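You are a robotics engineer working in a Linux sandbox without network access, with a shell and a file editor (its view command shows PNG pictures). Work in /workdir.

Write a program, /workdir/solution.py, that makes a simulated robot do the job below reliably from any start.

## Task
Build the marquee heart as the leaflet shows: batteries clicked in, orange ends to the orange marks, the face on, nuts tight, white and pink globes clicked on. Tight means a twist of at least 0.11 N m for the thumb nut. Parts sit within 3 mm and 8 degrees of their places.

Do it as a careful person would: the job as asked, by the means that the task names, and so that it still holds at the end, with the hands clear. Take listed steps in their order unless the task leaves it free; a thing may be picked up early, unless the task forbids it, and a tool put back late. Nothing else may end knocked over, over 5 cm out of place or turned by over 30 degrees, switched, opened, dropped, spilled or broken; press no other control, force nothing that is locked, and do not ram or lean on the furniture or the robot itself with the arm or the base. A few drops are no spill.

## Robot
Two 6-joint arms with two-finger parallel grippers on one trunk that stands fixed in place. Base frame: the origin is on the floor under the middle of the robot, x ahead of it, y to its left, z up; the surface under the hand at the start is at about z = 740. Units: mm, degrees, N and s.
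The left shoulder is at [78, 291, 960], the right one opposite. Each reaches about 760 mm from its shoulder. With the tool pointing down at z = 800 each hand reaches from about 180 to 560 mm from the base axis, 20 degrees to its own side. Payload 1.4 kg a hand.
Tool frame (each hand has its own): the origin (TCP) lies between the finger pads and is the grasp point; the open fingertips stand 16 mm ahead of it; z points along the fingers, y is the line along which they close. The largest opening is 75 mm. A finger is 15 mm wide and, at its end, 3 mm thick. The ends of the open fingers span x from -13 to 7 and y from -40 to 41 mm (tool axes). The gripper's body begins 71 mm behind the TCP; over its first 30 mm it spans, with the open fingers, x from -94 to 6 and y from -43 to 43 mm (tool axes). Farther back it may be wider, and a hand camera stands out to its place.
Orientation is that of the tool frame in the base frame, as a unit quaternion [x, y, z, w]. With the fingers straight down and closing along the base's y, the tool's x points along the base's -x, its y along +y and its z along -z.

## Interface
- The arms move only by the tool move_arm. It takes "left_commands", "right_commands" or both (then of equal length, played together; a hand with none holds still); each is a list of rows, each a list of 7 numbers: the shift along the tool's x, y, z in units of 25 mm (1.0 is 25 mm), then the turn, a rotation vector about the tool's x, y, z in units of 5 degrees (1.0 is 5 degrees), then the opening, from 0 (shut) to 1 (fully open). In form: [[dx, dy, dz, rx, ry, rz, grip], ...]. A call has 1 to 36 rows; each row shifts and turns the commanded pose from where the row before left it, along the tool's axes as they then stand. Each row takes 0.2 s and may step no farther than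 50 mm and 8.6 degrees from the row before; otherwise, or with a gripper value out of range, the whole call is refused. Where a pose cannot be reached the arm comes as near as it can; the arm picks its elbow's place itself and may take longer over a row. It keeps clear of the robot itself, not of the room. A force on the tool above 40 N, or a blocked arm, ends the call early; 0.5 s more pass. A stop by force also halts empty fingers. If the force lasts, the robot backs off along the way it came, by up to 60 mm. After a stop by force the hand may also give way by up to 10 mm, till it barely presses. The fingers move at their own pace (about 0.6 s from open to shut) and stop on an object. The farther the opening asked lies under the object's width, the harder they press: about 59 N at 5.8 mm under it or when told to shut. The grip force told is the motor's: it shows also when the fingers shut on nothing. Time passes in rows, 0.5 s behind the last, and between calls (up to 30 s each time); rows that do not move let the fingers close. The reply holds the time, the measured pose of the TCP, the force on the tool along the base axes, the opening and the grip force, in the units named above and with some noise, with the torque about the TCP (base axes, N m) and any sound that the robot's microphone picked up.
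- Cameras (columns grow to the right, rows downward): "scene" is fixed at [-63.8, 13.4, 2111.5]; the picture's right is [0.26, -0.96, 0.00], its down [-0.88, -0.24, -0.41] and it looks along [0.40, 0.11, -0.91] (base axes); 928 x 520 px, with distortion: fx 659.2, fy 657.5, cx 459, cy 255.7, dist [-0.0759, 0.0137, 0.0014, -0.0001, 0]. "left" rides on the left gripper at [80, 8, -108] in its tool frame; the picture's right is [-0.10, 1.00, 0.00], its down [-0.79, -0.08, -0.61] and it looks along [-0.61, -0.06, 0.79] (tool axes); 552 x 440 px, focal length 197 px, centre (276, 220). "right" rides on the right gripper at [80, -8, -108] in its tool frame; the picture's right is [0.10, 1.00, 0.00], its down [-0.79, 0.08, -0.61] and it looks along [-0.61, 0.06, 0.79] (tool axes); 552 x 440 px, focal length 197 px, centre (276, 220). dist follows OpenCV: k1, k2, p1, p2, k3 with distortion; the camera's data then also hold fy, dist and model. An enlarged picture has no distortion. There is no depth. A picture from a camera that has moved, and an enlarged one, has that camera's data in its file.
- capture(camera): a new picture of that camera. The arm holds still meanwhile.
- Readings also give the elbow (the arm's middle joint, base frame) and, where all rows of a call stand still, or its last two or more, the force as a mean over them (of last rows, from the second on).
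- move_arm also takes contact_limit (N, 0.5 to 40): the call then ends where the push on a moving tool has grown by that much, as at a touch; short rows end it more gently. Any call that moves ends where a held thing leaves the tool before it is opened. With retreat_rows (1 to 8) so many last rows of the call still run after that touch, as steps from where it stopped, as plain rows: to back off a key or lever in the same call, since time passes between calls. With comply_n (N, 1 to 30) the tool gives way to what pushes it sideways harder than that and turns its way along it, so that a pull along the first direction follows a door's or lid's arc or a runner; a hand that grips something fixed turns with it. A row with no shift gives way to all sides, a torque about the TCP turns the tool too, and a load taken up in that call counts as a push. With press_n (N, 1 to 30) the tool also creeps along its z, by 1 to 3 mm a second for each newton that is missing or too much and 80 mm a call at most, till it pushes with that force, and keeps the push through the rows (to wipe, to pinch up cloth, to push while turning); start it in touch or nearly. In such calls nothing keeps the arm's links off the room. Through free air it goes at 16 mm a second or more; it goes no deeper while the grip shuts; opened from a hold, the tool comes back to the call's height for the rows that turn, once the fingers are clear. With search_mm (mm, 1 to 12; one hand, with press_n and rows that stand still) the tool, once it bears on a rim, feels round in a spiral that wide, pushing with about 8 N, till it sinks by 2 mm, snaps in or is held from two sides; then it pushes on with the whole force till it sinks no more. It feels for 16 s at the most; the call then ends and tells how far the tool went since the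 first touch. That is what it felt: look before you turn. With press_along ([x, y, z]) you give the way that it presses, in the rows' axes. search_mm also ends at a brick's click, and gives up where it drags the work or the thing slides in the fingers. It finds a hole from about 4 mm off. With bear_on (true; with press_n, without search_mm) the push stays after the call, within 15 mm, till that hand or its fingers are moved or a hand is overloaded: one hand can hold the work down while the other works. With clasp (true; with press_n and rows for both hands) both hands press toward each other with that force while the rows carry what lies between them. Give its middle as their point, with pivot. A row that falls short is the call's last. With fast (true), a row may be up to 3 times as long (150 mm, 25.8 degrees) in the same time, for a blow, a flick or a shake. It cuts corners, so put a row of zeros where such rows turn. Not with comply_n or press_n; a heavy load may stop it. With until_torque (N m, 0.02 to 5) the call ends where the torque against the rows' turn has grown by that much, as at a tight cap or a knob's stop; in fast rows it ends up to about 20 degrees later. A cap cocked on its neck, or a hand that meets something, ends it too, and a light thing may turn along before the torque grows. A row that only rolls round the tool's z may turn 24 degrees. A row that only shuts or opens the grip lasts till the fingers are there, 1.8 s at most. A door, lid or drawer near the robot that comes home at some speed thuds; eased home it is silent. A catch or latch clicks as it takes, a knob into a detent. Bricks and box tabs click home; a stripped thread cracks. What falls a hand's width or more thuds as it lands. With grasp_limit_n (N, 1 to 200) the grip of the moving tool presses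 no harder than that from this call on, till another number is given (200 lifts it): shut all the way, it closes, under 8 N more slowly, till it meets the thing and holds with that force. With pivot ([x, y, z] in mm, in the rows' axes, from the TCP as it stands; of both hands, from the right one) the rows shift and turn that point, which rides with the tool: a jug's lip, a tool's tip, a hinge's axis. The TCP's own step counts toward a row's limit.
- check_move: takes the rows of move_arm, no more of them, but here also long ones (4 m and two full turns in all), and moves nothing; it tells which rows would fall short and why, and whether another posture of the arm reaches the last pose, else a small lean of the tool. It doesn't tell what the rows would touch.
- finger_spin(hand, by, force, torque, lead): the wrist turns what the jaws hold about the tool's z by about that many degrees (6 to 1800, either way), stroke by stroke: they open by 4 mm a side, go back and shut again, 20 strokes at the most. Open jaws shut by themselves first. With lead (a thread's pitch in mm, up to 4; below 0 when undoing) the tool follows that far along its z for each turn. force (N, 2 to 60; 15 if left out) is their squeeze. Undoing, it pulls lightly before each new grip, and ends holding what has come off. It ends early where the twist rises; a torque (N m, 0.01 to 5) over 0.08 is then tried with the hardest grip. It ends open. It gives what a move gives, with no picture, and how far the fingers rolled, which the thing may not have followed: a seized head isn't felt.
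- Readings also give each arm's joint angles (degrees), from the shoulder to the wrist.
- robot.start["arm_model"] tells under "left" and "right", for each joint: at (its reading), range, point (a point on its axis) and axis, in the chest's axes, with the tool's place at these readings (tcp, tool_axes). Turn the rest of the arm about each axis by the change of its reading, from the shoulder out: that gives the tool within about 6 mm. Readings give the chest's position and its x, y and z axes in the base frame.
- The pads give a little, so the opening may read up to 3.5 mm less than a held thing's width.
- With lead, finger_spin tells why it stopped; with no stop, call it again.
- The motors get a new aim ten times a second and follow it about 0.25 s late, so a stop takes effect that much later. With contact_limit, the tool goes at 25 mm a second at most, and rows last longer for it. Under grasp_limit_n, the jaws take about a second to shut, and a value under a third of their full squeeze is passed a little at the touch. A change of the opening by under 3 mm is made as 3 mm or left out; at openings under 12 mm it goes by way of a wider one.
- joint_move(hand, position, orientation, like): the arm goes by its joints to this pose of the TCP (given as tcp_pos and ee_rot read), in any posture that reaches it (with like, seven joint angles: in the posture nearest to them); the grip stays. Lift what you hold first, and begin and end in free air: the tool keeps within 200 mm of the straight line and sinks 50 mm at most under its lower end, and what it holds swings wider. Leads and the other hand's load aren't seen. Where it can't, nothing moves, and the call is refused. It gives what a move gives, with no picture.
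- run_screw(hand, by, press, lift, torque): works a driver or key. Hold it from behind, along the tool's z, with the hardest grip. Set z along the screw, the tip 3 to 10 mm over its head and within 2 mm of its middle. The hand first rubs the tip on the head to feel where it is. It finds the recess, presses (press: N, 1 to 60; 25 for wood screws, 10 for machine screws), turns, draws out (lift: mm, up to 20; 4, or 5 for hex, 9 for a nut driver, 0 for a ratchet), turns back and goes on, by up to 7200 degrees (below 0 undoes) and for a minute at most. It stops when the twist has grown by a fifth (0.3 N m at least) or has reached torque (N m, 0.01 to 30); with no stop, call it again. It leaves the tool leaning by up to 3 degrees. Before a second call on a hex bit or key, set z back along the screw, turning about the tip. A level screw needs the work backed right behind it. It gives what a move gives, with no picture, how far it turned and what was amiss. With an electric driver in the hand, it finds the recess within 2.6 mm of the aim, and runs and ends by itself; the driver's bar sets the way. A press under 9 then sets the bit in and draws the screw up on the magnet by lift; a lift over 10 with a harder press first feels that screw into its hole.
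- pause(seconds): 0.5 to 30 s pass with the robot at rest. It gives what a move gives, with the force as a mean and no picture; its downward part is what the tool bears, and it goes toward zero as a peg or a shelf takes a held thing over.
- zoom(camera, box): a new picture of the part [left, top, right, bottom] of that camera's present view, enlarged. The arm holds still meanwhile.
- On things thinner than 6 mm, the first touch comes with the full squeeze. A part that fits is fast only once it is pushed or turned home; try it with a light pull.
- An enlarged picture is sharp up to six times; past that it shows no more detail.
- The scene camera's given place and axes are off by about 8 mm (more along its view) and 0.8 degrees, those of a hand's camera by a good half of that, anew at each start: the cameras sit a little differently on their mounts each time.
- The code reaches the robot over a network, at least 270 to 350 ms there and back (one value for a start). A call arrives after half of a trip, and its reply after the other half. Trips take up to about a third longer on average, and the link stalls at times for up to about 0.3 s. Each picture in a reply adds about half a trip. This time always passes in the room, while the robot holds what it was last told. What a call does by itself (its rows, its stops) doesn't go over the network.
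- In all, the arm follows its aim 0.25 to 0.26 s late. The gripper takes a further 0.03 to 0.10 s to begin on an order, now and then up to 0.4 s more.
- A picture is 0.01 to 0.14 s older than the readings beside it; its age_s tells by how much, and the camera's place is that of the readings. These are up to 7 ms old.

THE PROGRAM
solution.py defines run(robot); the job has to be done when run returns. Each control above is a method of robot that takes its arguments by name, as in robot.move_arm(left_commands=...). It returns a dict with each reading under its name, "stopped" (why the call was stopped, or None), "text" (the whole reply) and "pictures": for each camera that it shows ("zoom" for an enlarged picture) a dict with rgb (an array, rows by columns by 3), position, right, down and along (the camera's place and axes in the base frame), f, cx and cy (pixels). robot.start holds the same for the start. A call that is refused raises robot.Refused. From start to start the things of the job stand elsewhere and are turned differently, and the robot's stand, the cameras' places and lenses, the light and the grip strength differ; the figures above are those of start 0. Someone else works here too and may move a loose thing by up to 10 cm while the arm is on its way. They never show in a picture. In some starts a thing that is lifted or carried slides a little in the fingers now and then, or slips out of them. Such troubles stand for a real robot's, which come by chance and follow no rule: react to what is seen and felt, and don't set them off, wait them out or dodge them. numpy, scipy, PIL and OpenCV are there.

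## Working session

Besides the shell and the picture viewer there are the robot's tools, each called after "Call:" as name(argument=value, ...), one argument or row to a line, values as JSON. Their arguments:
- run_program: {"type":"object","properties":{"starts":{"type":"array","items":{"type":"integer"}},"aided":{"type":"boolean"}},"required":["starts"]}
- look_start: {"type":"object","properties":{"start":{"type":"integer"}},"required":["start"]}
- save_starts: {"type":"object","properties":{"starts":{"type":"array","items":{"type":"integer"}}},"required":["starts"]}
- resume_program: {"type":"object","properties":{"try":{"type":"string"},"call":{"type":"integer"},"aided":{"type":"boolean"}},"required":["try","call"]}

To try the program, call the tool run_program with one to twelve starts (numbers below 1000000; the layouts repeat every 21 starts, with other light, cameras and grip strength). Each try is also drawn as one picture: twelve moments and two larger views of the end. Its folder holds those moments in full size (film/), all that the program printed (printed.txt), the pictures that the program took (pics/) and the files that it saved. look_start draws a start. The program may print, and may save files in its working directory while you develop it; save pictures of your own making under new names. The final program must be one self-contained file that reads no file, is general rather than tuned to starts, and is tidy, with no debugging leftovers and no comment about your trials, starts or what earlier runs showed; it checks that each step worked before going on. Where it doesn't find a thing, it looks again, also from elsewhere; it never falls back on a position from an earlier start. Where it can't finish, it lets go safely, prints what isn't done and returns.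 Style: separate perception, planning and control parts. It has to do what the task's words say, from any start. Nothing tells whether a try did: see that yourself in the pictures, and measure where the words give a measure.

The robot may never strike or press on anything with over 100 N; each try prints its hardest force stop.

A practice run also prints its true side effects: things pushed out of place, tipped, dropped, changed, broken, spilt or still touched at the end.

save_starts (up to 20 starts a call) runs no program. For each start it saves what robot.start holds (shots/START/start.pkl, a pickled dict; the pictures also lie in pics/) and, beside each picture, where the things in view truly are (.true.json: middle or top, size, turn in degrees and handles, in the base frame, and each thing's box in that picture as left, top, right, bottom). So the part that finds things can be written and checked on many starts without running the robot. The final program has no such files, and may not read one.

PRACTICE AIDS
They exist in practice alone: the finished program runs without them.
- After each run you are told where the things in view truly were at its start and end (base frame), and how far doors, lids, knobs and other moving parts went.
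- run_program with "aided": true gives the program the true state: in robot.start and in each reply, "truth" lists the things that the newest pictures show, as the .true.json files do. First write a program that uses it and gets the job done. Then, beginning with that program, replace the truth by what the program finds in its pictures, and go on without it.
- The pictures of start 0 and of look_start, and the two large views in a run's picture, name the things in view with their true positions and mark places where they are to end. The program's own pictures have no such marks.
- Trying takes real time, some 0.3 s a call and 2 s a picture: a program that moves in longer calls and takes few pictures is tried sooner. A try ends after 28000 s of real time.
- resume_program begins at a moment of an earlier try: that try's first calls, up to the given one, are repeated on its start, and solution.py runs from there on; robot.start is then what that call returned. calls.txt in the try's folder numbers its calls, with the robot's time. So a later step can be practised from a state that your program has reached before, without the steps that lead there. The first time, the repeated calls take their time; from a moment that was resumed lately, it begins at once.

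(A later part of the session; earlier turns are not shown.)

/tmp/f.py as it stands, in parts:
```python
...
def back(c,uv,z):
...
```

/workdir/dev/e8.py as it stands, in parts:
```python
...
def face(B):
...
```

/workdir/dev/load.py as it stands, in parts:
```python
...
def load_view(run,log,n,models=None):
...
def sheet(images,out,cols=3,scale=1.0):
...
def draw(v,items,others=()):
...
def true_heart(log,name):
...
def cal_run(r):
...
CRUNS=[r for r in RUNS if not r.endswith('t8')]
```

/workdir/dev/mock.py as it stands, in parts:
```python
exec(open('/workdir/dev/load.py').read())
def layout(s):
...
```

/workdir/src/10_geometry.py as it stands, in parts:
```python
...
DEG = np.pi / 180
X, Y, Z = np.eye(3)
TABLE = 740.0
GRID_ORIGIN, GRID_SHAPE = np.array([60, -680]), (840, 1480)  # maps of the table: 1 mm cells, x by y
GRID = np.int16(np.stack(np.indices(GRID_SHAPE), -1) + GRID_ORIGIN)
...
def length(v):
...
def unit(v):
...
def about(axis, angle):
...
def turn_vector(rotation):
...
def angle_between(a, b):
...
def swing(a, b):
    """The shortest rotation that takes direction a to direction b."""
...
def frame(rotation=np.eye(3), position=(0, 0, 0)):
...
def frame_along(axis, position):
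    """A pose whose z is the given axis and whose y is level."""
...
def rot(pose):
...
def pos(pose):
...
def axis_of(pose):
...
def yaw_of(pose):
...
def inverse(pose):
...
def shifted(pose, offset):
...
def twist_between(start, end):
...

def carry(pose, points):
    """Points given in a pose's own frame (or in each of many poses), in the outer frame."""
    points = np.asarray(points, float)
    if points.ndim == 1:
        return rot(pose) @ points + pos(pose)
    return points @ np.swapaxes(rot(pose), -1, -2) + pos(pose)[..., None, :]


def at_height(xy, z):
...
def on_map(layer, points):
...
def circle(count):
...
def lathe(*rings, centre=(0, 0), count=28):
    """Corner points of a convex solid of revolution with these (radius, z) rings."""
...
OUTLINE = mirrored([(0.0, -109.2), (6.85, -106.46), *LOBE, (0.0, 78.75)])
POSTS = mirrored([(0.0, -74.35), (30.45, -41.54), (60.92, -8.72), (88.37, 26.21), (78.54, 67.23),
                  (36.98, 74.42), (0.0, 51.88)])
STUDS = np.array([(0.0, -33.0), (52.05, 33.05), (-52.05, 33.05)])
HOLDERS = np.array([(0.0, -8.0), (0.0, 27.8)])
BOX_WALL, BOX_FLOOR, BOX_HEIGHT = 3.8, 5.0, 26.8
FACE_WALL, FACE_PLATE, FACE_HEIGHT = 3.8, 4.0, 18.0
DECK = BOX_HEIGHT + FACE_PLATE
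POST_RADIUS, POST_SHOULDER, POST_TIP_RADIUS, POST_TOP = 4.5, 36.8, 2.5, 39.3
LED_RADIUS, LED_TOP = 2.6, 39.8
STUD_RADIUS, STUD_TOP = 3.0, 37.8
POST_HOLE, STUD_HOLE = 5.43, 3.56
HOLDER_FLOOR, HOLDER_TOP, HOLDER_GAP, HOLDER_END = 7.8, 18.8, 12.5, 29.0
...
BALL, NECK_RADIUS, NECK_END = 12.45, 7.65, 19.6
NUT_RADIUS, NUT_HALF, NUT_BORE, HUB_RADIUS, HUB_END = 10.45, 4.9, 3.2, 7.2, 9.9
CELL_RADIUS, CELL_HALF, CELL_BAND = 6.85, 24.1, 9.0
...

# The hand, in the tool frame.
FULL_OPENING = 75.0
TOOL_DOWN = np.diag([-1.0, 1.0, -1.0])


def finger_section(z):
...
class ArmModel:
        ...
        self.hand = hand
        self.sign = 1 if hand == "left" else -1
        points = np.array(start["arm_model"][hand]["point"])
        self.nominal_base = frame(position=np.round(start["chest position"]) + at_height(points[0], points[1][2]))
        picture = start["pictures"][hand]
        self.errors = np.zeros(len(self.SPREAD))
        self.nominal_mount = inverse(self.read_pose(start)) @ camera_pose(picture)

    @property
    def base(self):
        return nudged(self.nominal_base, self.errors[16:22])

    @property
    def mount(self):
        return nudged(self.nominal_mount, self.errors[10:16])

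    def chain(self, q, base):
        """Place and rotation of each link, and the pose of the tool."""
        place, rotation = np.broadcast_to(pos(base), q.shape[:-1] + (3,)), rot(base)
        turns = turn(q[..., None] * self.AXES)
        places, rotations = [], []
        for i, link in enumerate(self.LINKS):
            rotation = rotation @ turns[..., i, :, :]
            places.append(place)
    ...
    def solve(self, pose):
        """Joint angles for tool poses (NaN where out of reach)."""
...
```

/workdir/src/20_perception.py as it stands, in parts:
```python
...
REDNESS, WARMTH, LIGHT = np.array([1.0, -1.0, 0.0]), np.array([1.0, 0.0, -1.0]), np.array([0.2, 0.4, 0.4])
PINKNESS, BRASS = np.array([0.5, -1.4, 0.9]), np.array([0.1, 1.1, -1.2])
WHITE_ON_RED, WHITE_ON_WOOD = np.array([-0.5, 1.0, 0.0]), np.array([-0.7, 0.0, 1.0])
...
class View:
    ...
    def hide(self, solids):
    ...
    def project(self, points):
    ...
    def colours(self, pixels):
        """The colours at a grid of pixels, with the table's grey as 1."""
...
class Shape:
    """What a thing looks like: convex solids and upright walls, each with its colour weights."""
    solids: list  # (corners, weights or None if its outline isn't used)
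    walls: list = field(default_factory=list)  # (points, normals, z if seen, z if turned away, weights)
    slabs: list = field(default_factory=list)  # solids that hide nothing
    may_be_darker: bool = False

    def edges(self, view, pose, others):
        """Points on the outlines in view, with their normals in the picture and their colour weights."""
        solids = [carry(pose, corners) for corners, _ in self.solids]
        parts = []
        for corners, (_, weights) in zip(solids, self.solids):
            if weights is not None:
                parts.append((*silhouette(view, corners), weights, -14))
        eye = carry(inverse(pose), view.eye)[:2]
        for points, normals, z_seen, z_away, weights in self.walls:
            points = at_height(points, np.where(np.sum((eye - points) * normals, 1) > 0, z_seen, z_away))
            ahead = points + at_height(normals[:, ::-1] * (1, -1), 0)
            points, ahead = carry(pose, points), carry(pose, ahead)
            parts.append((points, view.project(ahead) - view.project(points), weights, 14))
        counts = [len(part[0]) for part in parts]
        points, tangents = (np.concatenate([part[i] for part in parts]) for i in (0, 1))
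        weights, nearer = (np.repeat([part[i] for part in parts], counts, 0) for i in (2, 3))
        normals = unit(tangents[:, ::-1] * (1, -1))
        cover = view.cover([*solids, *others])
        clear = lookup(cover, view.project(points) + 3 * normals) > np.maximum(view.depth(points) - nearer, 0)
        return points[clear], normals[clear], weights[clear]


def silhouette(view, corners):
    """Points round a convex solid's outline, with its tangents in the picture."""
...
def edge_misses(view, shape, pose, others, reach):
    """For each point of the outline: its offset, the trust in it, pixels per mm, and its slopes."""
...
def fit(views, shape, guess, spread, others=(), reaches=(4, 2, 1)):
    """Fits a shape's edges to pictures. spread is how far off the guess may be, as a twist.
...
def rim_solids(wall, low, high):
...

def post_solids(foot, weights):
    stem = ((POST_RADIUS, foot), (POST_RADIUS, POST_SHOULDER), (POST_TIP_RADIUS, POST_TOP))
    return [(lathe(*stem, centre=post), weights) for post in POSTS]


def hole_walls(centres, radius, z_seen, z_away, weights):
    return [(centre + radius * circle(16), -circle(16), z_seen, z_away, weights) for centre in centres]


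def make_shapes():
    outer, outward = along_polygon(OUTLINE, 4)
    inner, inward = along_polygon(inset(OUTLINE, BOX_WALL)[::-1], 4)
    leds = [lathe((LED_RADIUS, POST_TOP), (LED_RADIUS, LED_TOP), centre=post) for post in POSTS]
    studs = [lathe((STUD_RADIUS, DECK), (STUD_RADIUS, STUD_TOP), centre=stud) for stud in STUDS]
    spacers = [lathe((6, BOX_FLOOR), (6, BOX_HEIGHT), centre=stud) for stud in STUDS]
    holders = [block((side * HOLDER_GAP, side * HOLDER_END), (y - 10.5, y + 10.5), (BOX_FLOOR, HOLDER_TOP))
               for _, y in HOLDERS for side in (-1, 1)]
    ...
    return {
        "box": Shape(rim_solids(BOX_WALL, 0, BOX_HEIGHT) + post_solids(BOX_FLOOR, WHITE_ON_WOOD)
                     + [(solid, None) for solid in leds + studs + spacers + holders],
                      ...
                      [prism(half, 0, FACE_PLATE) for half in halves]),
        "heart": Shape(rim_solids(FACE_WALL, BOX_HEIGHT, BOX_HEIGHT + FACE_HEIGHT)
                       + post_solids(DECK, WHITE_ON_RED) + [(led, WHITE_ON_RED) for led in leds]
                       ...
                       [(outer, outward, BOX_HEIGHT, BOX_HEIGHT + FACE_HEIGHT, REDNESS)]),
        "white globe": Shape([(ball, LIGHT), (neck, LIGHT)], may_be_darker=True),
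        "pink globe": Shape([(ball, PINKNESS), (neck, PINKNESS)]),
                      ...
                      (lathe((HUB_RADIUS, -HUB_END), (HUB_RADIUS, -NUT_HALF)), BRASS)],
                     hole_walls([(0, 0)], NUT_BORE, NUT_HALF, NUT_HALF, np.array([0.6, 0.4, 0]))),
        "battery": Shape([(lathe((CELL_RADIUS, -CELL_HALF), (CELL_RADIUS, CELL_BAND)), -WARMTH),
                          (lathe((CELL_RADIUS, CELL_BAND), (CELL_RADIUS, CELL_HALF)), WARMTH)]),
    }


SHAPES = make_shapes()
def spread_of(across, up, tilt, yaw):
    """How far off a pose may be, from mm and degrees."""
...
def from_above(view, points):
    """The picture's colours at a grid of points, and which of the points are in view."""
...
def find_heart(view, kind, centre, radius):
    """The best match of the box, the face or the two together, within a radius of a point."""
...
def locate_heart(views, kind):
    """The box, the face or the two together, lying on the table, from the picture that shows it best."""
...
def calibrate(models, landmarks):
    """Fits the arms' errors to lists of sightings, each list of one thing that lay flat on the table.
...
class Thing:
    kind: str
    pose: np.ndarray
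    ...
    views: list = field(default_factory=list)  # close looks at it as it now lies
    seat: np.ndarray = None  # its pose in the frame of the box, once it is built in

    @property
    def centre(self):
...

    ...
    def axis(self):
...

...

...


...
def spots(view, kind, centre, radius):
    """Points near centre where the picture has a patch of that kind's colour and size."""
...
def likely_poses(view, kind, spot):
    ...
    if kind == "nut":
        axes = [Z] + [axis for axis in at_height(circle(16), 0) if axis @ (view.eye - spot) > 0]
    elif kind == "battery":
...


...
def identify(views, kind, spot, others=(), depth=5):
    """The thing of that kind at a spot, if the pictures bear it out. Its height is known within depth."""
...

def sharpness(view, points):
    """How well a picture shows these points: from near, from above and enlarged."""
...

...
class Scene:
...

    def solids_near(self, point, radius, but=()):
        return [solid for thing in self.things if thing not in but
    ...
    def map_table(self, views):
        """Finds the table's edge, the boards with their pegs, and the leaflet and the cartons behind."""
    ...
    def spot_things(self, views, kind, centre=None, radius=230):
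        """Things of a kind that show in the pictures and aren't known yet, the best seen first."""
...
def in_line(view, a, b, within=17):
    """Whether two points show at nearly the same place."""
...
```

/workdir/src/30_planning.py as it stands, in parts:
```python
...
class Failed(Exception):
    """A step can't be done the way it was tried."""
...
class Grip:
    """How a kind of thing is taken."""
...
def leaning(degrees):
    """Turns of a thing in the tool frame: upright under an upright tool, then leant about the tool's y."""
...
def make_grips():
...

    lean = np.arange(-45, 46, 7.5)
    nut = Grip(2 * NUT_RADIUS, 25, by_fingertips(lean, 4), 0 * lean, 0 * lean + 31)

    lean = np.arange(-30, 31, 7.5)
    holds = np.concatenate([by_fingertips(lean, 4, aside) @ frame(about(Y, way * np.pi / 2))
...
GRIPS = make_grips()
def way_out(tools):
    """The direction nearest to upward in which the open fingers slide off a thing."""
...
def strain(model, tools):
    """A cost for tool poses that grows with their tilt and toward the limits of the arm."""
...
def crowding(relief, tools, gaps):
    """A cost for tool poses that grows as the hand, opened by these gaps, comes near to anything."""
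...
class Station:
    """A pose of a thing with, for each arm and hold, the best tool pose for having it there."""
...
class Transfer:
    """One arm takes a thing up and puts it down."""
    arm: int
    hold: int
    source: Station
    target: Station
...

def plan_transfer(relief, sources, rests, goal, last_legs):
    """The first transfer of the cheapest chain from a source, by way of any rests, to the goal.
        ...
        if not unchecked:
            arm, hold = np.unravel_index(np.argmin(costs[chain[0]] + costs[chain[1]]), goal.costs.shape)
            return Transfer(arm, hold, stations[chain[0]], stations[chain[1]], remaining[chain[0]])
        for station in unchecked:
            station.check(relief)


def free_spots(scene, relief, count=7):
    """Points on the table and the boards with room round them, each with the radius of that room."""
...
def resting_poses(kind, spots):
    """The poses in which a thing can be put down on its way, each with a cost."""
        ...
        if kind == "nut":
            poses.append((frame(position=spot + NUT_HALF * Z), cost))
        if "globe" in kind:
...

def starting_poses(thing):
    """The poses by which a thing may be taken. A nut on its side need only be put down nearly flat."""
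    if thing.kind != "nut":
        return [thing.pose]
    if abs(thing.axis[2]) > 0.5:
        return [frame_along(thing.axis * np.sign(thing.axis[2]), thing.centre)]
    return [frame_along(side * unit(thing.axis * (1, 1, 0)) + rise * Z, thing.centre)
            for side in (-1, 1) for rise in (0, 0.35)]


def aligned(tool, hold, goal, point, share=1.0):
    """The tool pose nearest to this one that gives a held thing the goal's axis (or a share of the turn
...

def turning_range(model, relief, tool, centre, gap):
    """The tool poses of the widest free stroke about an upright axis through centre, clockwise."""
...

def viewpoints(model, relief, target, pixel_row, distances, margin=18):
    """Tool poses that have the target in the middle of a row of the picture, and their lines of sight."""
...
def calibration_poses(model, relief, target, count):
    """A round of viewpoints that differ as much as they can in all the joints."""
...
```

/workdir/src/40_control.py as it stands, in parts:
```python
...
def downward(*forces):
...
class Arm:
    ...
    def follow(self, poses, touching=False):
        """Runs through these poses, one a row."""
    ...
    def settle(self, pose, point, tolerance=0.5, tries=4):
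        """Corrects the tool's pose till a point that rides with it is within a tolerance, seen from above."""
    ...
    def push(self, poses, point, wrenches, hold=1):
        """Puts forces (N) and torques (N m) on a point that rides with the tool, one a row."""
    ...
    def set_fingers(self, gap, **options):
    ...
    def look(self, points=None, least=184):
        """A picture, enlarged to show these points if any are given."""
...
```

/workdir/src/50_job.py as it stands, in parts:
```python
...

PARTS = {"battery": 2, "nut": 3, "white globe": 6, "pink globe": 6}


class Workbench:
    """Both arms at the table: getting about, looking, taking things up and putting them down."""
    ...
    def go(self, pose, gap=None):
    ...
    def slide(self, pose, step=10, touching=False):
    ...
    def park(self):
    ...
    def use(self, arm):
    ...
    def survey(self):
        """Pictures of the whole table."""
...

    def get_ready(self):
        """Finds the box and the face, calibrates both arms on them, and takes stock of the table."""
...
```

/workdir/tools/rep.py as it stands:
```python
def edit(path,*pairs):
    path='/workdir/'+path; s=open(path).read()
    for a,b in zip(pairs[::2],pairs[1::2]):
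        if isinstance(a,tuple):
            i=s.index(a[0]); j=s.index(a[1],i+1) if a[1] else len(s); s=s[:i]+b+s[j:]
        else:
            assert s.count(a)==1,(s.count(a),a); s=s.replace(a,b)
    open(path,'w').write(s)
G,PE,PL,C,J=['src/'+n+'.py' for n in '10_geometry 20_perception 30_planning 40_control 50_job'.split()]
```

View /tmp/m.png

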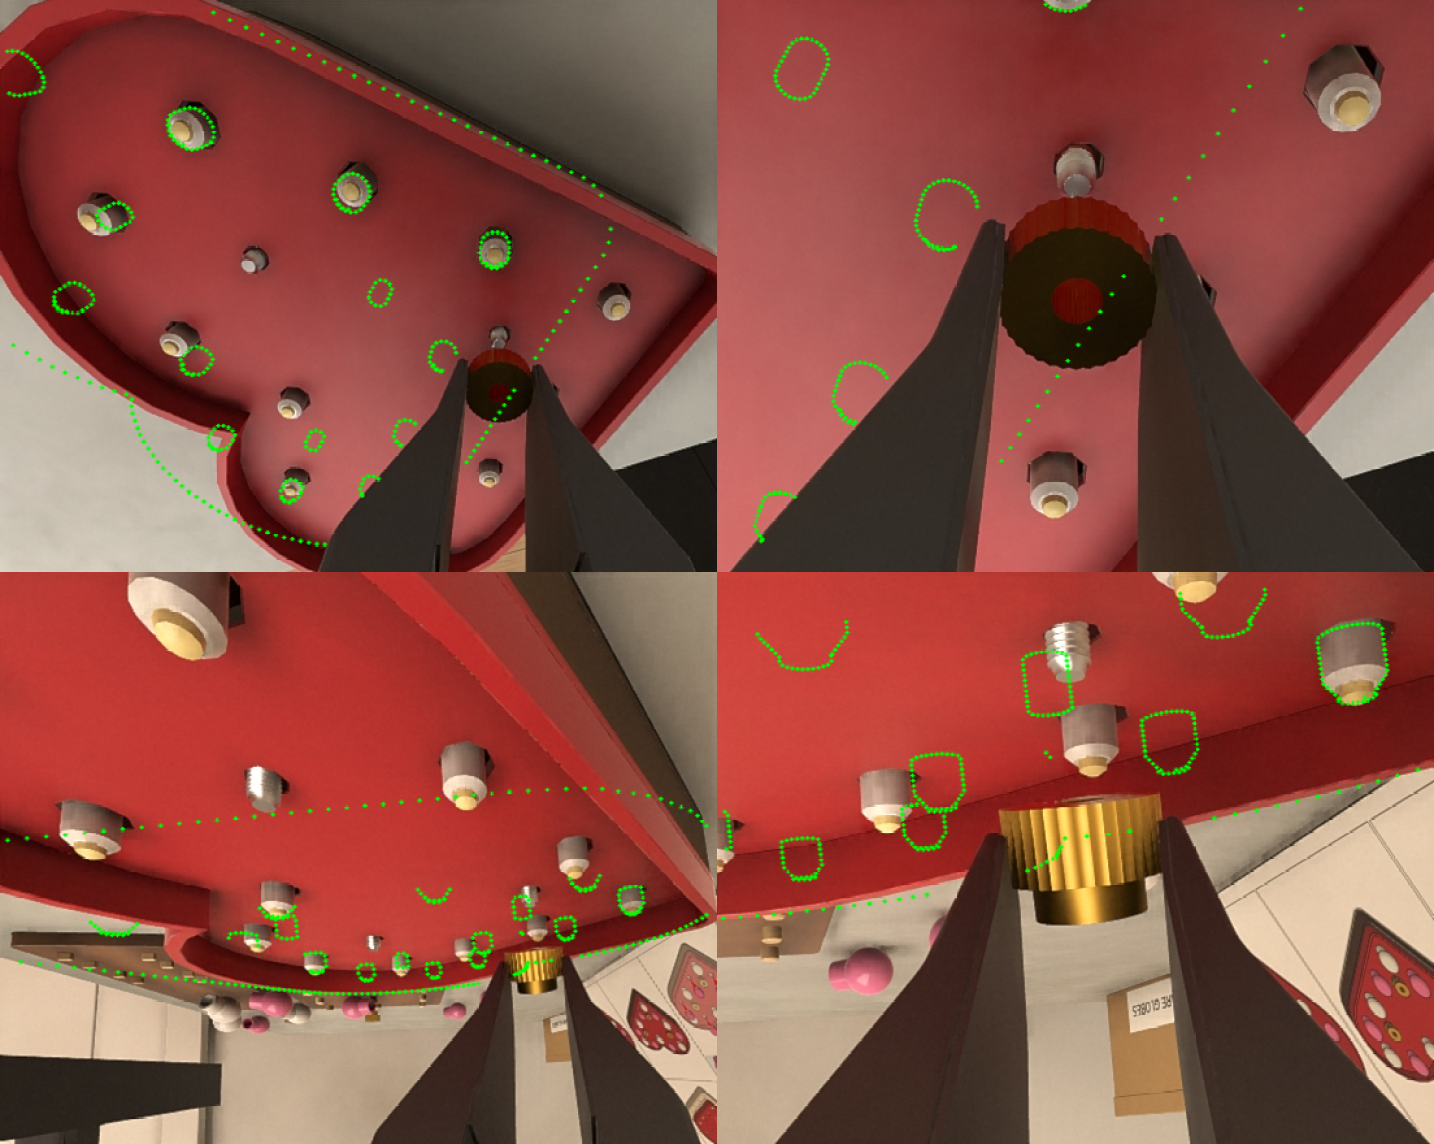

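```bash
cd /workdir; cat > /tmp/n.py <<'E'
exec(open('/workdir/dev/load.py').read())
ims=[]
def cones(R,h,r): return Shape([(lathe((R,POST_SHOULDER),(r,POST_SHOULDER+h),centre=p),WHITE_ON_RED) for p in POSTS]+rim_solids(FACE_WALL,BOX_HEIGHT,BOX_HEIGHT+FACE_HEIGHT))
rim=Shape(rim_solids(FACE_WALL,BOX_HEIGHT,BOX_HEIGHT+FACE_HEIGHT),SHAPES['heart'].walls)
for r,ns in (('016_start1',(144,159,280)),('016_start4',(141,153,289))):
  log=pickle.load(open(f'/workdir/runs/{r}/log.pkl','rb')); P=None
  for n in ns:
    v=load_view(r,log,n)
    if P is None: P=find_heart(v,'heart',pos(true_heart(log,'box')),60).pose
    s=fit([v],SHAPES['heart'],P,spread_of(5,5,2,2),reaches=(8,6,4,2,1))
    f=fit([v],rim,s.pose,spread_of(5,5,2,2)); print(n,'heart',pos(s.pose),axis_of(s.pose)[:2],round(s.share,2),'rim',pos(f.pose),axis_of(f.pose)[:2],round(f.share,2))
    for a in ((4.3,2.5,2.5),(4.6,2.5,2.5),(4.9,2.5,2.5),(4.6,4,2)):
        f=fit([v],cones(*a),s.pose,spread_of(5,5,2,2),reaches=(2,1,.7)); m=edge_misses(v,cones(*a),f.pose,[],.7); print('   ',a,pos(f.pose),axis_of(f.pose)[:2],round(f.share,2),np.median(m[:,0]/m[:,2]).round(2))
    SHAPES['c']=cones(4.6,4,2); ims.append(draw(v,[('c',f.pose)]))
sheet(ims[1:3]+ims[4:],'/tmp/m.png',2,1)
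E
python3 /tmp/n.py
```

```text
144 heart [367.57  97.82 741.35] [-0.01  0.02] 0.71 rim [367.45  97.74 740.19] [-0.    0.01] 0.98
    (4.3, 2.5, 2.5) [367.13  98.73 739.81] [-0. -0.] 1.0 0.37
    (4.6, 2.5, 2.5) [367.11  98.72 739.81] [-0. -0.] 1.0 0.07
    (4.9, 2.5, 2.5) [367.05  98.72 739.73] [-0. -0.] 0.99 -0.23
    (4.6, 4, 2) [367.1   98.72 739.8 ] [-0. -0.] 1.0 0.07
159 heart [367.59  97.82 738.66] [-0.    0.01] 0.67 rim [367.54  97.98 738.56] [0.   0.01] 0.94
    (4.3, 2.5, 2.5) [367.92  97.56 738.99] [-0. -0.] 1.0 0.27
    (4.6, 2.5, 2.5) [367.88  97.62 738.99] [-0. -0.] 1.0 -0.0
    (4.9, 2.5, 2.5) [367.84  97.67 738.94] [-0.   -0.01] 1.0 -0.29
    (4.6, 4, 2) [367.95  97.54 738.88] [-0. -0.] 1.0 -0.03
280 heart [367.06  98.22 738.99] [-0.  0.] 0.77 rim [367.26  97.67 739.16] [-0.  0.] 0.99
    (4.3, 2.5, 2.5) [367.19  98.48 739.12] [-0. -0.] 1.0 0.32
    (4.6, 2.5, 2.5) [367.09  98.44 739.08] [-0. -0.] 1.0 0.05
    (4.9, 2.5, 2.5) [367.02  98.41 739.06] [-0.  0.] 1.0 -0.23
    (4.6, 4, 2) [367.16  98.5  739.  ] [-0. -0.] 0.99 0.02
141 heart [442.64 151.95 746.52] [-0.04 -0.01] 0.16 rim [440.7  150.62 744.94] [-0.04 -0.  ] 0.07
    (4.3, 2.5, 2.5) [444.43 151.13 748.06] [-0.05 -0.02] 0.32 0.04
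    (4.6, 2.5, 2.5) [444.67 150.96 746.78] [-0.06 -0.01] 0.32 -0.15
    (4.9, 2.5, 2.5) [443.61 151.31 746.18] [-0.05  0.01] 0.24 -0.22
    (4.6, 4, 2) [444.77 151.6  746.1 ] [-0.06 -0.03] 0.34 -0.2
153 heart [439.3  151.43 746.14] [ 0.01 -0.  ] 0.13 rim [436.39 152.82 746.09] [ 0.03 -0.03] 0.15
    (4.3, 2.5, 2.5) [438.41 152.27 746.32] [ 0.03 -0.  ] 0.3 -0.19
    (4.6, 2.5, 2.5) [438.36 152.02 746.2 ] [ 0.03 -0.  ] 0.28 -0.05
    (4.9, 2.5, 2.5) [438.24 151.99 746.23] [0.03 0.  ] 0.3 -0.08
    (4.6, 4, 2) [438.38 148.78 745.17] [0.01 0.  ] 0.18 -0.47
289 heart [444.81 150.96 741.23] [-0.03  0.01] 0.13 rim [444.46 151.55 741.31] [-0.03  0.02] 0.08
    (4.3, 2.5, 2.5) [444.92 150.44 742.59] [-0.04  0.04] 0.23 0.14
    (4.6, 2.5, 2.5) [444.02 150.59 739.01] [-0.01  0.02] 0.31 -0.03
    (4.9, 2.5, 2.5) [444.93 151.12 736.36] [-0.03 -0.02] 0.26 -0.19
    (4.6, 4, 2) [445.06 151.2  741.32] [-0.04  0.01] 0.21 -0.03
```

```bash
cd /workdir; cat > /tmp/n.py <<'E'
exec(open('/workdir/dev/load.py').read())
ims=[]
for r in CRUNS[:4]:
    log,M,V,P=cal_run(r); vs=sorted([v for v in V if v.tag=='box'],key=lambda v:-sharpness(v,pos(P[0])))
    for v in vs[:2]:
        g=carry(P[0],at_height(np.stack(np.meshgrid(np.arange(-50,50,.3),np.arange(50,-30,-.3)),-1),14).reshape(-1,3)).reshape(267,334,3)
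        ims.append((v.colours(v.project(g))*150).clip(0,255))
sheet(ims,'/tmp/m.png',4,1)
E
python3 /tmp/n.py
```

```text
(no output)
```

View /tmp/m.png

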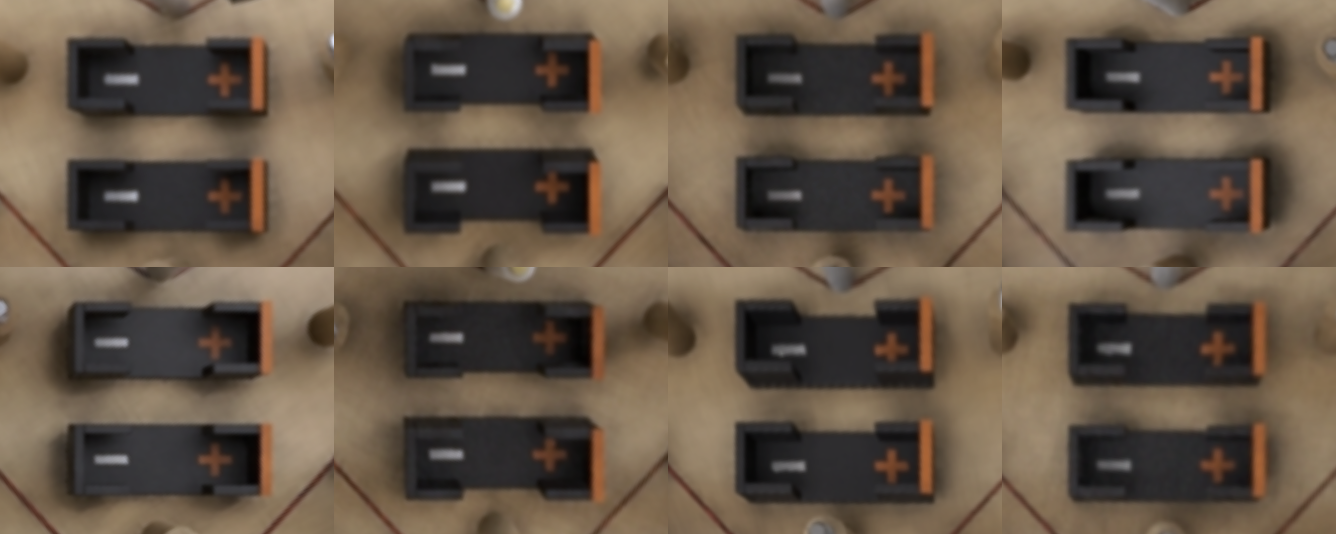

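```bash
cd /workdir; python3 - <<'E'
import sys; sys.path.insert(0,'tools')
from rep import *
edit(G,'POST_RADIUS, POST_SHOULDER, POST_TIP_RADIUS, POST_TOP = 4.5,','POST_RADIUS, POST_SHOULDER, POST_TIP_RADIUS, POST_TOP = 4.6,',
'STUD_RADIUS, STUD_TOP = 3.0, 37.8','STUD_RADIUS, STUD_TOP, THREAD_LENGTH, THREAD_PITCH = 3.0, 37.8, 5.0, 1.0')
edit(PE,'''    may_be_darker: bool = False

''','''    rings: list = field(default_factory=list)  # circles on the end faces: (radius, z, weights)
    may_be_darker: bool = False

''',
'''        eye = carry(inverse(pose), view.eye)[:2]
''','''        eye = carry(inverse(pose), view.eye)
        for radius, z, weights in self.rings:
            if unit(eye - z * Z)[2] * np.sign(z) > 0.3 or not solids:
                parts.append((*silhouette(view, carry(pose, lathe((radius, z), count=40))), weights, 14))
''','np.sum((eye - points) * normals, 1)','np.sum((eye[:2] - points) * normals, 1)',
('def post_solids','def hole_walls'),'',
'''    leds = [''','''    cone = ((POST_RADIUS, POST_SHOULDER), (POST_TIP_RADIUS, POST_TOP))
    posts = [(lathe((POST_RADIUS, BOX_FLOOR), *cone, centre=post), WHITE_ON_WOOD) for post in POSTS]
    post_tops = [(lathe(*cone, centre=post), WHITE_ON_RED) for post in POSTS]
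    post_tops += rim_solids(FACE_WALL, BOX_HEIGHT, BOX_HEIGHT + FACE_HEIGHT)
    leds = [''',
'''Shape(rim_solids(BOX_WALL, 0, BOX_HEIGHT) + post_solids(BOX_FLOOR, WHITE_ON_WOOD)''','''Shape(rim_solids(BOX_WALL, 0, BOX_HEIGHT) + posts''',
('        "heart": Shape','        "white globe"'),'''        "heart": Shape(post_tops, [(outer, outward, BOX_HEIGHT, BOX_HEIGHT + FACE_HEIGHT, REDNESS)]),
        "post tops": Shape(post_tops),
''',
'''                     hole_walls([(0, 0)], NUT_BORE, NUT_HALF, NUT_HALF, np.array([0.6, 0.4, 0]))),
''','''                     rings=[(NUT_BORE, NUT_HALF, -BRASS), (NUT_BORE, -HUB_END, -BRASS)]),
        "nut top": Shape([], rings=[(NUT_RADIUS, NUT_HALF, BRASS), (NUT_BORE, NUT_HALF, -BRASS)]),
''',
'''        axes = [Z] + [axis for axis in at_height(circle(16), 0) if axis @ (view.eye - spot) > 0]''','''        axes = [Z, -Z, *around]''',
'''def sharpness(''','''def marked_end(views, box, holder):
    """The direction along the box's x in which a battery holder has its orange mark."""
    ends = [carry(box, at_height(holder + np.c_[np.full(9, side * (HOLDER_END - 2)), -6:6:9j], HOLDER_TOP))
            for side in (-1, 1)]
    looks = [from_above(view, np.array(ends)) for view in views]
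    redness = sum((colours @ REDNESS).sum(1) for colours, seen in looks if seen.all())
    return X if redness[1] > redness[0] else -X


def sharpness(''',
'''    def solids_near(''','''    def move_box(self, pose):
        """Notes where the box now stands, with all that is built into it."""
        self.box.pose = frame(about(Z, yaw_of(pose)), at_height(pos(pose), TABLE))
        for thing in self.things:
            if thing.seat is not None:
                thing.pose = self.box.pose @ thing.seat

    def solids_near(''')
edit(PL,('    lean = np.arange(-45, 46, 7.5)\n    nut','    lean = np.arange(-30, 31, 7.5)'),'''    lean = np.arange(-180, 180, 7.5)
    nut = Grip(2 * NUT_RADIUS, 25, frame(leaning(lean), (0, 0, 10.5)), 0 * lean, 0 * lean + 31)

''','spot + NUT_HALF * Z','spot + HUB_END * Z',
('def starting_poses','def aligned'),'''def starting_poses(thing):
    """The poses by which a thing may be taken. A nut falls the last of the way when it is turned over."""
    if thing.kind != "nut" or thing.axis[2] > 0.7:
        return [thing.pose]
    ways = circle(8) if thing.axis[2] < -0.9 else [unit(thing.axis[:2])]
    tilt = angle_between(thing.axis, Z) - 20 * DEG
    return [thing.pose] + [frame_along(at_height(way * np.sin(tilt), np.cos(tilt)), thing.centre) for way in ways]


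''',
('def turning_range','def viewpoints'),'''def plan_stroke(models, relief, pose):
    """The arm and the clockwise run of tool poses that serve best to turn an upright nut at this pose."""
    grip, strokes = GRIPS["nut"], []
    spun = pose @ frame(about(Z, np.arange(0, -360, -8) * DEG))
    for hold in grip.holds[grip.holds[:, 2, 2] < -0.65]:
        tools = spun @ inverse(hold)
        near = crowding(relief, tools, np.full(len(tools), grip.gaps[0]))
        for arm, model in enumerate(models):
            costs = strain(model, tools) + near + 3 * (1 + hold[2, 2])
            for count in range(4, 21):
                runs = (np.arange(len(tools))[:, None] + np.arange(count)) % len(tools)
                run = runs[np.argmin(costs[runs].mean(1))]
                strokes.append((costs[run].mean() + 12 / count, arm, tools[run]))
    cost, arm, tools = min(strokes, key=lambda stroke: stroke[0])
    if np.isinf(cost):
        raise Failed("no hand can turn it")
    return arm, tools


''')
edit(J,('PARTS = ','class Workbench'),'''PARTS = {"battery": 2, "nut": 3, "white globe": 6, "pink globe": 6}


''',
('    def get_ready',None),'''    def calibrate(self):
        """Calibrates both arms on the box and the face. Returns the pictures of the box."""
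        scene = self.scene
        sightings = {scene.box: [], scene.face: []}
        for arm, thing, count in ((1, scene.box, 8), (0, scene.box, 8), (0, scene.face, 3)):
            self.use(self.arms[arm])
            for pose in calibration_poses(self.arm.model, self.relief(), thing.centre, count):
                self.go(pose)
                view = self.arm.look(thing.centre + at_height(135 * circle(12), 20))
                sighting = find_heart(view, thing.kind, thing.centre, 120)
                if sighting.share > 0.55:
                    sightings[thing].append(sighting)
        for _ in range(2):
            scene.box.pose, scene.face.pose = calibrate(self.models, list(sightings.values()))
            for thing, seen in sightings.items():
                for sighting in seen:
                    sighting.view.place()
                seen[:] = [fit([s.view], SHAPES[thing.kind], thing.pose, spread_of(3, 3, 1, 1)) for s in seen]
        return [sighting.view for sighting in sightings[scene.box]]

    def get_ready(self):
        """Takes stock of the table. Returns the way in which each battery is to point."""
        scene, views = self.scene, self.survey()
        scene.box, scene.face = (locate_heart(views, kind) for kind in ("box", "face"))
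        scene.map_table(views)
        close_views = self.calibrate()
        for view in views:
            view.place()
        scene.map_table(views)
        for kind, count in PARTS.items():
            scene.parts += scene.spot_things(views, kind)[:count]
        return [marked_end(close_views, scene.box.pose, holder) for holder in HOLDERS]

    def look_from(self, point, distance, away_from=None):
        """Brings the camera to a steep view of a point, or to one at an angle to a given line of sight."""
        model = self.arm.model
        poses, sights = viewpoints(model, self.relief(), point, 150, (distance, 1.3 * distance, 1.7 * distance), 12)
        if not len(poses):
            raise Failed("the place can't be looked at")
        costs = (2 * sights[:, 2] + length(pos(poses @ model.mount) - point) / distance
                 + 0.2 * length(model.solve(poses) - self.arm.q))
        if away_from is not None:
            costs += 4 * np.maximum(30 * DEG - angle_between(sights, away_from), 0)
        self.go(poses[np.argmin(costs)], None if self.held else FULL_OPENING)

    def search(self, kind, near=None):
        """Looks for the parts of a kind that are missing: round a point from two sides, then everywhere."""
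        scene, views = self.scene, []
        for centre in (None,) if near is None else (near, near, None):
            missing = PARTS[kind] - sum(part.kind == kind for part in scene.parts)
            if not missing:
                break
            if centre is None:
                views = self.survey()
            else:
                self.look_from(near, 260, near - views[0].eye if views else None)
                views += [self.arm.look(near + at_height(120 * circle(8), 0))]
            scene.parts += scene.spot_things(views, kind, centre)[:missing]

    def refresh(self, thing):
        """Looks at a part from where the hand is. Returns whether it is still about there."""
        view = self.arm.look(thing.centre + at_height(45 * circle(4), 0), 120)
        others = self.scene.solids_near(thing.centre, 70, but=[thing])
        near = sorted(spots(view, thing.kind, thing.centre, 24), key=lambda spot: length(spot - thing.centre))
        for spot in near + [thing.centre]:
            seen = identify([view], thing.kind, spot, others)
            if seen:
                earlier = [old for old in thing.views if in_line(view, seen.centre, thing.centre, 4)]
                earlier = sorted(earlier, key=lambda old: length(old.eye - view.eye))[-1:]
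                seen = earlier and identify([*earlier, view], thing.kind, seen.centre, others) or seen
                thing.pose = fit([view], SHAPES[thing.kind], seen.pose, spread_of(2, 0.3, 1, 1), others, (2, 1)).pose
                thing.quality, thing.views = seen.quality, [*earlier, view]
                return True
        return False

    def measure(self, kind, pose, tilt=0.3):
        """The box, the face or the two together, as seen from where the hand is."""
        view = self.arm.look(carry(pose, at_height(OUTLINE, 30)))
        others = self.scene.solids_near(pos(pose), 150, but=[self.scene.box, self.scene.face, self.held])
        if self.held:
            view.hide(Thing(self.held.kind, view.tool @ self.hold).bulk)
        seen = fit([view], SHAPES[kind], pose, spread_of(5, 1.5, tilt, 3), others, (9, 6, 4, 2, 1))
        if kind == "heart" and seen.share > 0.5:
            seen.pose = fit([view], SHAPES["post tops"], seen.pose, spread_of(1, 0.2, 0.1, 0.4), others, (2, 1)).pose
        return seen

    def find_again(self, kind, near):
        """The pose of the box, the face or the two together: seen from above a point, or found anywhere."""
        self.look_from(near, 300)
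        found = locate_heart([self.arm.look()], kind) or locate_heart(self.survey(), kind)
        if not found:
            raise Failed(f"the {kind} isn't to be found")
        return found.pose

    def measure_box(self):
        """The pose of the box as this hand sees it."""
        seen = self.measure(self.scene.box_looks, self.scene.box.pose)
        self.box_lost = seen.share < 0.45
        if self.box_lost:
            raise Failed("the box isn't where it was")
        self.scene.move_box(seen.pose)
        return seen.pose

    def measure_hold(self, shape=None):
        """Looks how the held thing sits in the fingers."""
        kind, guess = self.held.kind, self.arm.pose @ self.hold
        view = self.arm.look(np.concatenate(Thing(kind, guess).solids), 130)
        seen = fit([view], SHAPES[shape or kind], guess, spread_of(3, 3, 8, 8), reaches=(5, 4, 3, 2, 1))
        if seen.share > 0.4:
            self.hold = inverse(view.tool) @ seen.pose
        return seen

    def plan(self, thing, goal):
        grip, relief = GRIPS[thing.kind], self.relief(thing)
        sources = [Station(self.models, grip, pose) for pose in starting_poses(thing)]
        rests = [Station(self.models, grip, *rest) for rest in resting_poses(thing.kind, free_spots(self.scene, relief))]
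        goal = Station(self.models, grip, goal, gap=max(round(grip.width + 6), 14))
        any_way_up = thing.kind in ("battery", "face")
        return plan_transfer(relief, sources, rests, goal, lambda pose: any_way_up or pose[2, 2] > 0.95)

    def hover(self, thing, goal):
        """Brings a hand over a thing. Returns the transfer and the tool pose for taking it, if it is there."""
        transfer = self.plan(thing, goal)
        self.use(self.arms[transfer.arm])
        if thing.kind == "face":
            thing.pose = self.find_again("face", thing.centre)
        elif not thing.views:
            eye = pos(shifted(transfer.pick, 45 * Z) @ self.arm.model.mount)
            self.look_from(thing.centre, 190, thing.centre - eye)
            if not self.refresh(thing):
                return None
        for _ in range(3):
            transfer, expected = self.plan(thing, goal), thing.pose
            self.use(self.arms[transfer.arm])
            self.go(shifted(transfer.pick, 45 * way_out(transfer.pick)), transfer.gap)
            if thing.kind == "face":
                seen = self.measure("face", thing.pose, 5)
                thing.pose = seen.pose if seen.share > 0.6 else self.find_again("face", thing.centre)
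            elif not self.refresh(thing):
                return None
            change = thing.pose @ inverse(expected) if thing.kind == "face" else axis_change(expected, thing.pose)
            if length(thing.centre - pos(expected)) < 6 and length(turn_vector(rot(change))) < 10 * DEG:
                return transfer, change @ transfer.pick
        raise Failed("it isn't clear how it lies")

    def take(self, thing, transfer, tool):
        """From above the thing: down to this tool pose, grip, and up again."""
        grip = GRIPS[thing.kind]
        self.slide(shifted(tool, 25 * way_out(tool)))
        self.slide(tool, 7)
        self.arm.settle(tool, (0, 0, 10), 1.0, 2)
        self.hold = inverse(self.arm.pose) @ thing.pose
        self.held, thing.views, self.taken_from = thing, [], (tool, thing.pose, transfer.gap)
        self.arm.set_fingers(0, grasp_limit_n=grip.force)
        if self.holding():
            self.slide(shifted(tool, 40 * Z), 8)
        if not self.holding():
            raise Failed("it isn't in the fingers")
        self.measure_hold()

    def holding(self):
        width = GRIPS[self.held.kind].width
        return -min(3.5, width / 2) < self.arm.opening - width < 2

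    def let_go(self, gap):
        """Opens the fingers and draws the hand back."""
        self.arm.set_fingers(gap)
        self.held = None
        self.slide(shifted(self.arm.pose, 45 * way_out(self.arm.pose)), 8)

    def put_down(self, planned, pose, gap):
        """Sets the held thing down, turned as nearly to this pose as the room for the hand allows."""
        thing = self.held
        self.go(shifted(planned, 25 * Z))
        self.measure_hold()
        relief = self.relief()
        for share in (1, 0.7, 0.4, 0):
            tool = aligned(planned, self.hold, pose, ORIGIN, share)
            corners = np.concatenate(Thing(thing.kind, tool @ self.hold).solids)
            tool = shifted(tool, (TABLE + on_map(relief.heights, pos(pose)) - corners[:, 2].min()) * Z)
            if np.isfinite(strain(self.arm.model, tool[None]) + crowding(relief, tool[None], np.array([gap]))):
                break
        self.slide(shifted(tool, 5 * Z), 7)
        self.slide(shifted(tool, -3 * Z), 2.5, touching=True)
        thing.pose = tool @ self.hold
        self.let_go(gap)
        if thing.kind != "face":
            self.refresh(thing)

    def fetch(self, kind, seat):
        """Takes up a part in a hold that suits its seat. Returns the tool pose that puts it there."""
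        scene, thing = self.scene, None
        for _ in range(10):
            thing = thing or self.choose(kind)
            found = self.hover(thing, scene.box.pose @ seat)
            if not found:
                scene.parts.remove(thing)
                self.search(kind, thing.centre)
                thing = None
                continue
            transfer, tool = found
            self.take(thing, transfer, tool)
            if transfer.last:
                return transfer.place
            self.put_down(transfer.place, transfer.target, transfer.gap)
        raise Failed("it can't be brought into a hold that suits its seat")

    def choose(self, kind):
        """The loose part of a kind that has been tried least, and of those the nearest to the box."""
        if not self.scene.loose(kind):
            self.search(kind)
        if not self.scene.loose(kind):
            raise Failed("there is none to be found")
        thing = min(self.scene.loose(kind), key=lambda part: (part.tries, length(part.centre - self.scene.box.centre)))
        thing.tries += 1
        return thing

    def recover(self):
        """After a failure: frees the hand, and finds the box again if it has moved."""
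        if self.held and self.holding():
            self.slide(shifted(self.arm.pose, 25 * Z), 7)
            self.put_down(*self.taken_from)
        elif self.held:
            self.held.pose = frame(rot(self.held.pose), at_height(pos(self.arm.pose @ self.hold), TABLE + 12))
            self.let_go(max(self.arm.opening + 8, GRIPS[self.held.kind].gaps.min()))
        if self.box_lost:
            self.scene.move_box(self.find_again(self.scene.box_looks, self.scene.box.centre))
            self.box_lost = False


@dataclass
class Step:
    name: str
    kind: str
    seat: np.ndarray  # the part's pose in the frame of the box
    part: Thing = None  # once it is on that seat
    done: bool = False


def leaflet_steps():
    steps = [Step(f"battery {i + 1}", "battery", frame(position=at_height(holder, HOLDER_FLOOR + CELL_RADIUS)))
             for i, holder in enumerate(HOLDERS)]
    steps.append(Step("the face", "face", frame(position=BOX_HEIGHT * Z)))
    for kind, places, foot in (("nut", STUDS, HUB_END), ("white globe", POSTS[::2], NECK_END),
                               ("pink globe", POSTS[1::2], NECK_END)):
        steps += [Step(f"{kind} {i + 1}", kind, frame(position=at_height(place, DECK + foot)))
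                  for i, place in enumerate(places)]
    return steps


class Job(Workbench):
    """The steps of the leaflet, each checked before the next."""

    ATTEMPTS = 6

    def __init__(self, robot):
        super().__init__(robot)
        self.steps = leaflet_steps()

    def prepare(self):
        for step, direction in zip(self.steps, self.get_ready()):
            step.seat = frame_along(direction, pos(step.seat))

    def do(self, step):
        action = {"face": self.put_face_on, "nut": self.screw_nut_on}.get(step.kind, self.click_in)
        for _ in range(self.ATTEMPTS):
            try:
                self.recover()
                action(step)
                step.done = True
                return
            except Failed as failure:
                print(f"{step.name}: {failure}")
        raise Failed(f"{step.name} didn't work in {self.ATTEMPTS} attempts")

    def offer(self, planned, seat, point, above, entered, shape=None):
        """Lowers the held part from a height above its seat till it is less than entered over it.

        point is the point of the part that has to meet the seat. Returns the tool pose for the seated part.
        """
        self.go(shifted(planned, (above + 12) * Z))
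        for _ in range(6):
            self.measure_hold(shape)
            tool = aligned(planned, self.hold, self.measure_box() @ seat, point)
            self.slide(shifted(tool, above * Z), 7)
            self.slide(shifted(tool, -2 * Z), 2, touching=True)
            self.arm.push(shifted(tool, self.height_over(tool) * Z), pos(self.hold), downward(1.5, 3))
            if self.height_over(tool) < entered:
                return tool
            self.slide(shifted(tool, (above + 12) * Z), 7)
        raise Failed("it doesn't find its seat")

    def height_over(self, tool):
        return (carry(self.arm.pose, pos(self.hold)) - carry(tool, pos(self.hold)))[2]

    def leave(self, step):
        """Lets go of the held part on its seat."""
        step.part, self.held.seat = self.held, step.seat
        self.scene.move_box(self.scene.box.pose)
        self.let_go(max(GRIPS[step.kind].width + 7, 15))

    def take_back(self, step, why):
        """Counts a part that isn't on its seat as a loose one again."""
        step.part.seat, step.part = None, None
        raise Failed(why)

    def inspect(self, step, shape=None):
        """How far a part is from its seat, as a twist in the axes of the box."""
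        box = self.measure_box()
        expected = box @ step.seat
        view = self.arm.look(np.concatenate(Thing(step.kind, expected).solids), 130)
        others = self.scene.solids_near(pos(expected), 70, but=[step.part])
        seen = fit([view], SHAPES[shape or step.kind], expected, spread_of(2, 2, 4, 4), others, (5, 3, 2, 1))
        if seen.share < 0.4:
            self.take_back(step, "it isn't on its seat")
        return (twist_between(expected, seen.pose).reshape(2, 3) @ rot(box)).ravel()

    def click_in(self, step):
        planned = self.fetch(step.kind, step.seat)
        if step.kind == "battery":
            tool = self.offer(planned, step.seat, ORIGIN, 14, 9)
        else:
            tool = self.offer(planned, step.seat, -NECK_END * Z, 13, 5)
        arm, point = self.arm, pos(self.hold)
        for force in (10, 18, 27):
            arm.push(tool, point, downward(0.8 * force, force), 2)
            if arm.heard:
                break
        arm.push(tool, point, downward(8, 3, 0), 2)
        clicked, arm.heard = arm.heard, ""
        self.leave(step)
        miss = self.inspect(step)
        if not clicked or length(miss[:3]) > 7:
            self.take_back(step, "it didn't click in")

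    def put_face_on(self, step):
        planned = self.fetch("face", step.seat)
        aside = 60 * unit(at_height(self.scene.box.centre - pos(planned), 0)) + 45 * Z
        for _ in range(5):
            self.go(shifted(self.scene.box.pose @ step.seat @ inverse(self.hold), aside))
            self.measure_hold()
            goal = self.measure_box() @ step.seat
            self.slide(shifted(goal @ inverse(self.hold), 22 * Z))
            self.measure_hold()
            tool = goal @ inverse(self.hold)
            self.slide(shifted(tool, -2 * Z), 2, touching=True)
            self.measure_hold()
            if carry(inverse(goal) @ self.arm.pose @ self.hold, at_height(POSTS, 0))[:, 2].max() < 4:
                break
            self.slide(shifted(tool, 30 * Z), 7)
        else:
            raise Failed("it doesn't go over the posts")
        self.leave(step)
        self.look_from(step.part.centre, 230)
        miss = self.inspect(step)
        if length(miss[:3]) > 3 or length(miss[3:]) > 2 * DEG:
            self.take_back(step, "it doesn't lie flat on the box")

    def screw_nut_on(self, step):
        if not step.part:
            planned = self.fetch("nut", step.seat)
            self.offer(planned, step.seat, -HUB_END * Z, 12, THREAD_LENGTH + 1.2, "nut top")
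            self.leave(step)
        miss = self.inspect(step, "nut top")
        if length(miss[:2]) > 3.5 or length(miss[3:5]) > 12 * DEG:
            self.take_back(step, "it isn't on its stud")
        self.tighten(step, np.clip(miss[2], 0, THREAD_LENGTH))
        self.inspect(step, "nut top")

    def tighten(self, step, height):
        """Turns a nut down from a height over its seat, stroke by stroke, till it is tight."""
        gap, centre = GRIPS["nut"].gaps[0], step.part.centre
        number, planned = plan_stroke(self.models, self.relief(step.part), step.part.pose)
        self.use(self.arms[number])
        arm, point = self.arm, carry(inverse(planned[0]), centre)
        advance = THREAD_PITCH * (len(planned) - 1) * 8 / 360
        self.go(shifted(planned[0], 30 * Z), gap)
        while height > -3:
            stroke = shifted(planned, pos(self.measure_box() @ step.seat) + max(height, 0) * Z - centre)
            self.slide(stroke[0], 7)
            arm.set_fingers(0, grasp_limit_n=12)
            arm.push(stroke, point, downward(*[5] * len(stroke)))
            height -= advance
            tight = arm.torque[2] > 0.2
            arm.push(stroke[-1], point, downward(2, 0))
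            arm.set_fingers(gap)
            if tight:
                return self.slide(shifted(stroke[-1], 45 * Z))
            arm.follow(stroke[::-1], touching=True)
        raise Failed("it doesn't get tight")

    def finish(self):
        self.recover()
        self.park()
        undone = [step.name for step in self.steps if not step.done]
        print("Not done: " + ", ".join(undone) if undone else "The heart is built.")


def run(robot):
    job = Job(robot)
    try:
        job.prepare()
        for step in job.steps:
            job.do(step)
    except Failed as failure:
        print(f"Giving up: {failure}")
    job.finish()
''','''the tool frame

    def relief''','''the tool frame
        self.taken_from = None  # how to put it back
        self.box_lost = False

    def relief''')
edit(G,'X, Y, Z = np.eye(3)\n','X, Y, Z = np.eye(3)\nORIGIN = np.zeros(3)\n','def carry(','''def axis_change(start, end):
    """The least motion that brings the origin and the z axis of one pose onto those of another."""
    rotation = swing(axis_of(start), axis_of(end))
    return frame(rotation, pos(end) - rotation @ pos(start))


def carry(''')
edit(PE,'''once it is built in
''','''once it is built in
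    tries: int = 0  # how often it has been chosen
''','''    def move_box(''','''    @property
    def box_looks(self):
        return "box" if self.face.seat is None else "heart"

    def loose(self, kind):
        return [thing for thing in self.things if thing.kind == kind and thing.seat is None]

    def move_box(''')
edit(PL,('    hold: int\n','def plan_transfer'),'''    pick: np.ndarray  # tool poses
    place: np.ndarray
    gap: float
    target: np.ndarray  # the thing's pose at the end
    last: bool  # whether that is the goal
    cost: float  # of the whole chain of transfers that begins with this one


''','''            arm, hold = np.unravel_index(np.argmin(costs[chain[0]] + costs[chain[1]]), goal.costs.shape)
            return Transfer(arm, hold, stations[chain[0]], stations[chain[1]], remaining[chain[0]])
''','''            arm, hold = np.unravel_index(np.argmin(costs[chain[0]] + costs[chain[1]]), goal.costs.shape)
            source, target = stations[chain[0]], stations[chain[1]]
            return Transfer(arm, source.tool(arm, hold), target.tool(arm, hold), source.gaps[hold], target.pose,
                            target is goal, remaining[chain[0]])
''')
E
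cat tools/build.sh dev/mock.py
```

```text
#!/bin/bash
# build.sh [dev files...]  -> solution.py (src only when no argument is given)
cd /workdir
python - "$@" <<'P'
import sys,glob
parts=[open(f).read().strip('\n') for f in sorted(glob.glob('src/*.py'))+sys.argv[1:]]
open('solution.py','w').write('\n\n\n'.join(parts)+'\n')
compile(open('solution.py').read(),'solution.py','exec')
P
exec(open('/workdir/dev/load.py').read())
def layout(s):
    st=pickle.load(open(f'/workdir/shots/{s}/start.pkl','rb')); T=json.load(open(f'/workdir/shots/{s}/pics/000_scene.true.json'))['things']
    S=Scene(); rng=np.random.default_rng(s)
    for t in T:
        c=np.array(t['centre'])
        if 'back' in t['name']: S.box=Thing('box',frame(about(Z,t['yaw']*DEG),at_height(c,TABLE)))
        elif 'face' in t['name']: S.face=Thing('face',frame(about(Z,t['yaw']*DEG),at_height(c,TABLE)))
        elif 'batt' in t['name']: S.parts.append(Thing('battery',frame_along(X,c)))
        elif 'globe' in t['name']:
            a=about(Z,rng.uniform(0,7))@about(Y,t['tilt']*DEG)@Z; S.parts.append(Thing(t['name'],frame_along(a,c+0.5*Z+3.6*a*(t['tilt']<10))))
    x,y=np.moveaxis(GRID,-1,0); far=max([S.box.centre[0]+170]+[t.centre[0]+28 for t in S.parts if abs(t.centre[1]-S.box.centre[1])<200])
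    S.ground=np.maximum(S.walls,np.uint8((2.2*(x-far)*(abs(y-S.box.centre[1])<230)).clip(0,255)))
    S.open_table=(S.ground<30)&(x>[t for t in S.parts if t.kind=='battery'][0].centre[0]-80)
    return S,[ArmModel(h,st) for h in('left','right')],st
```

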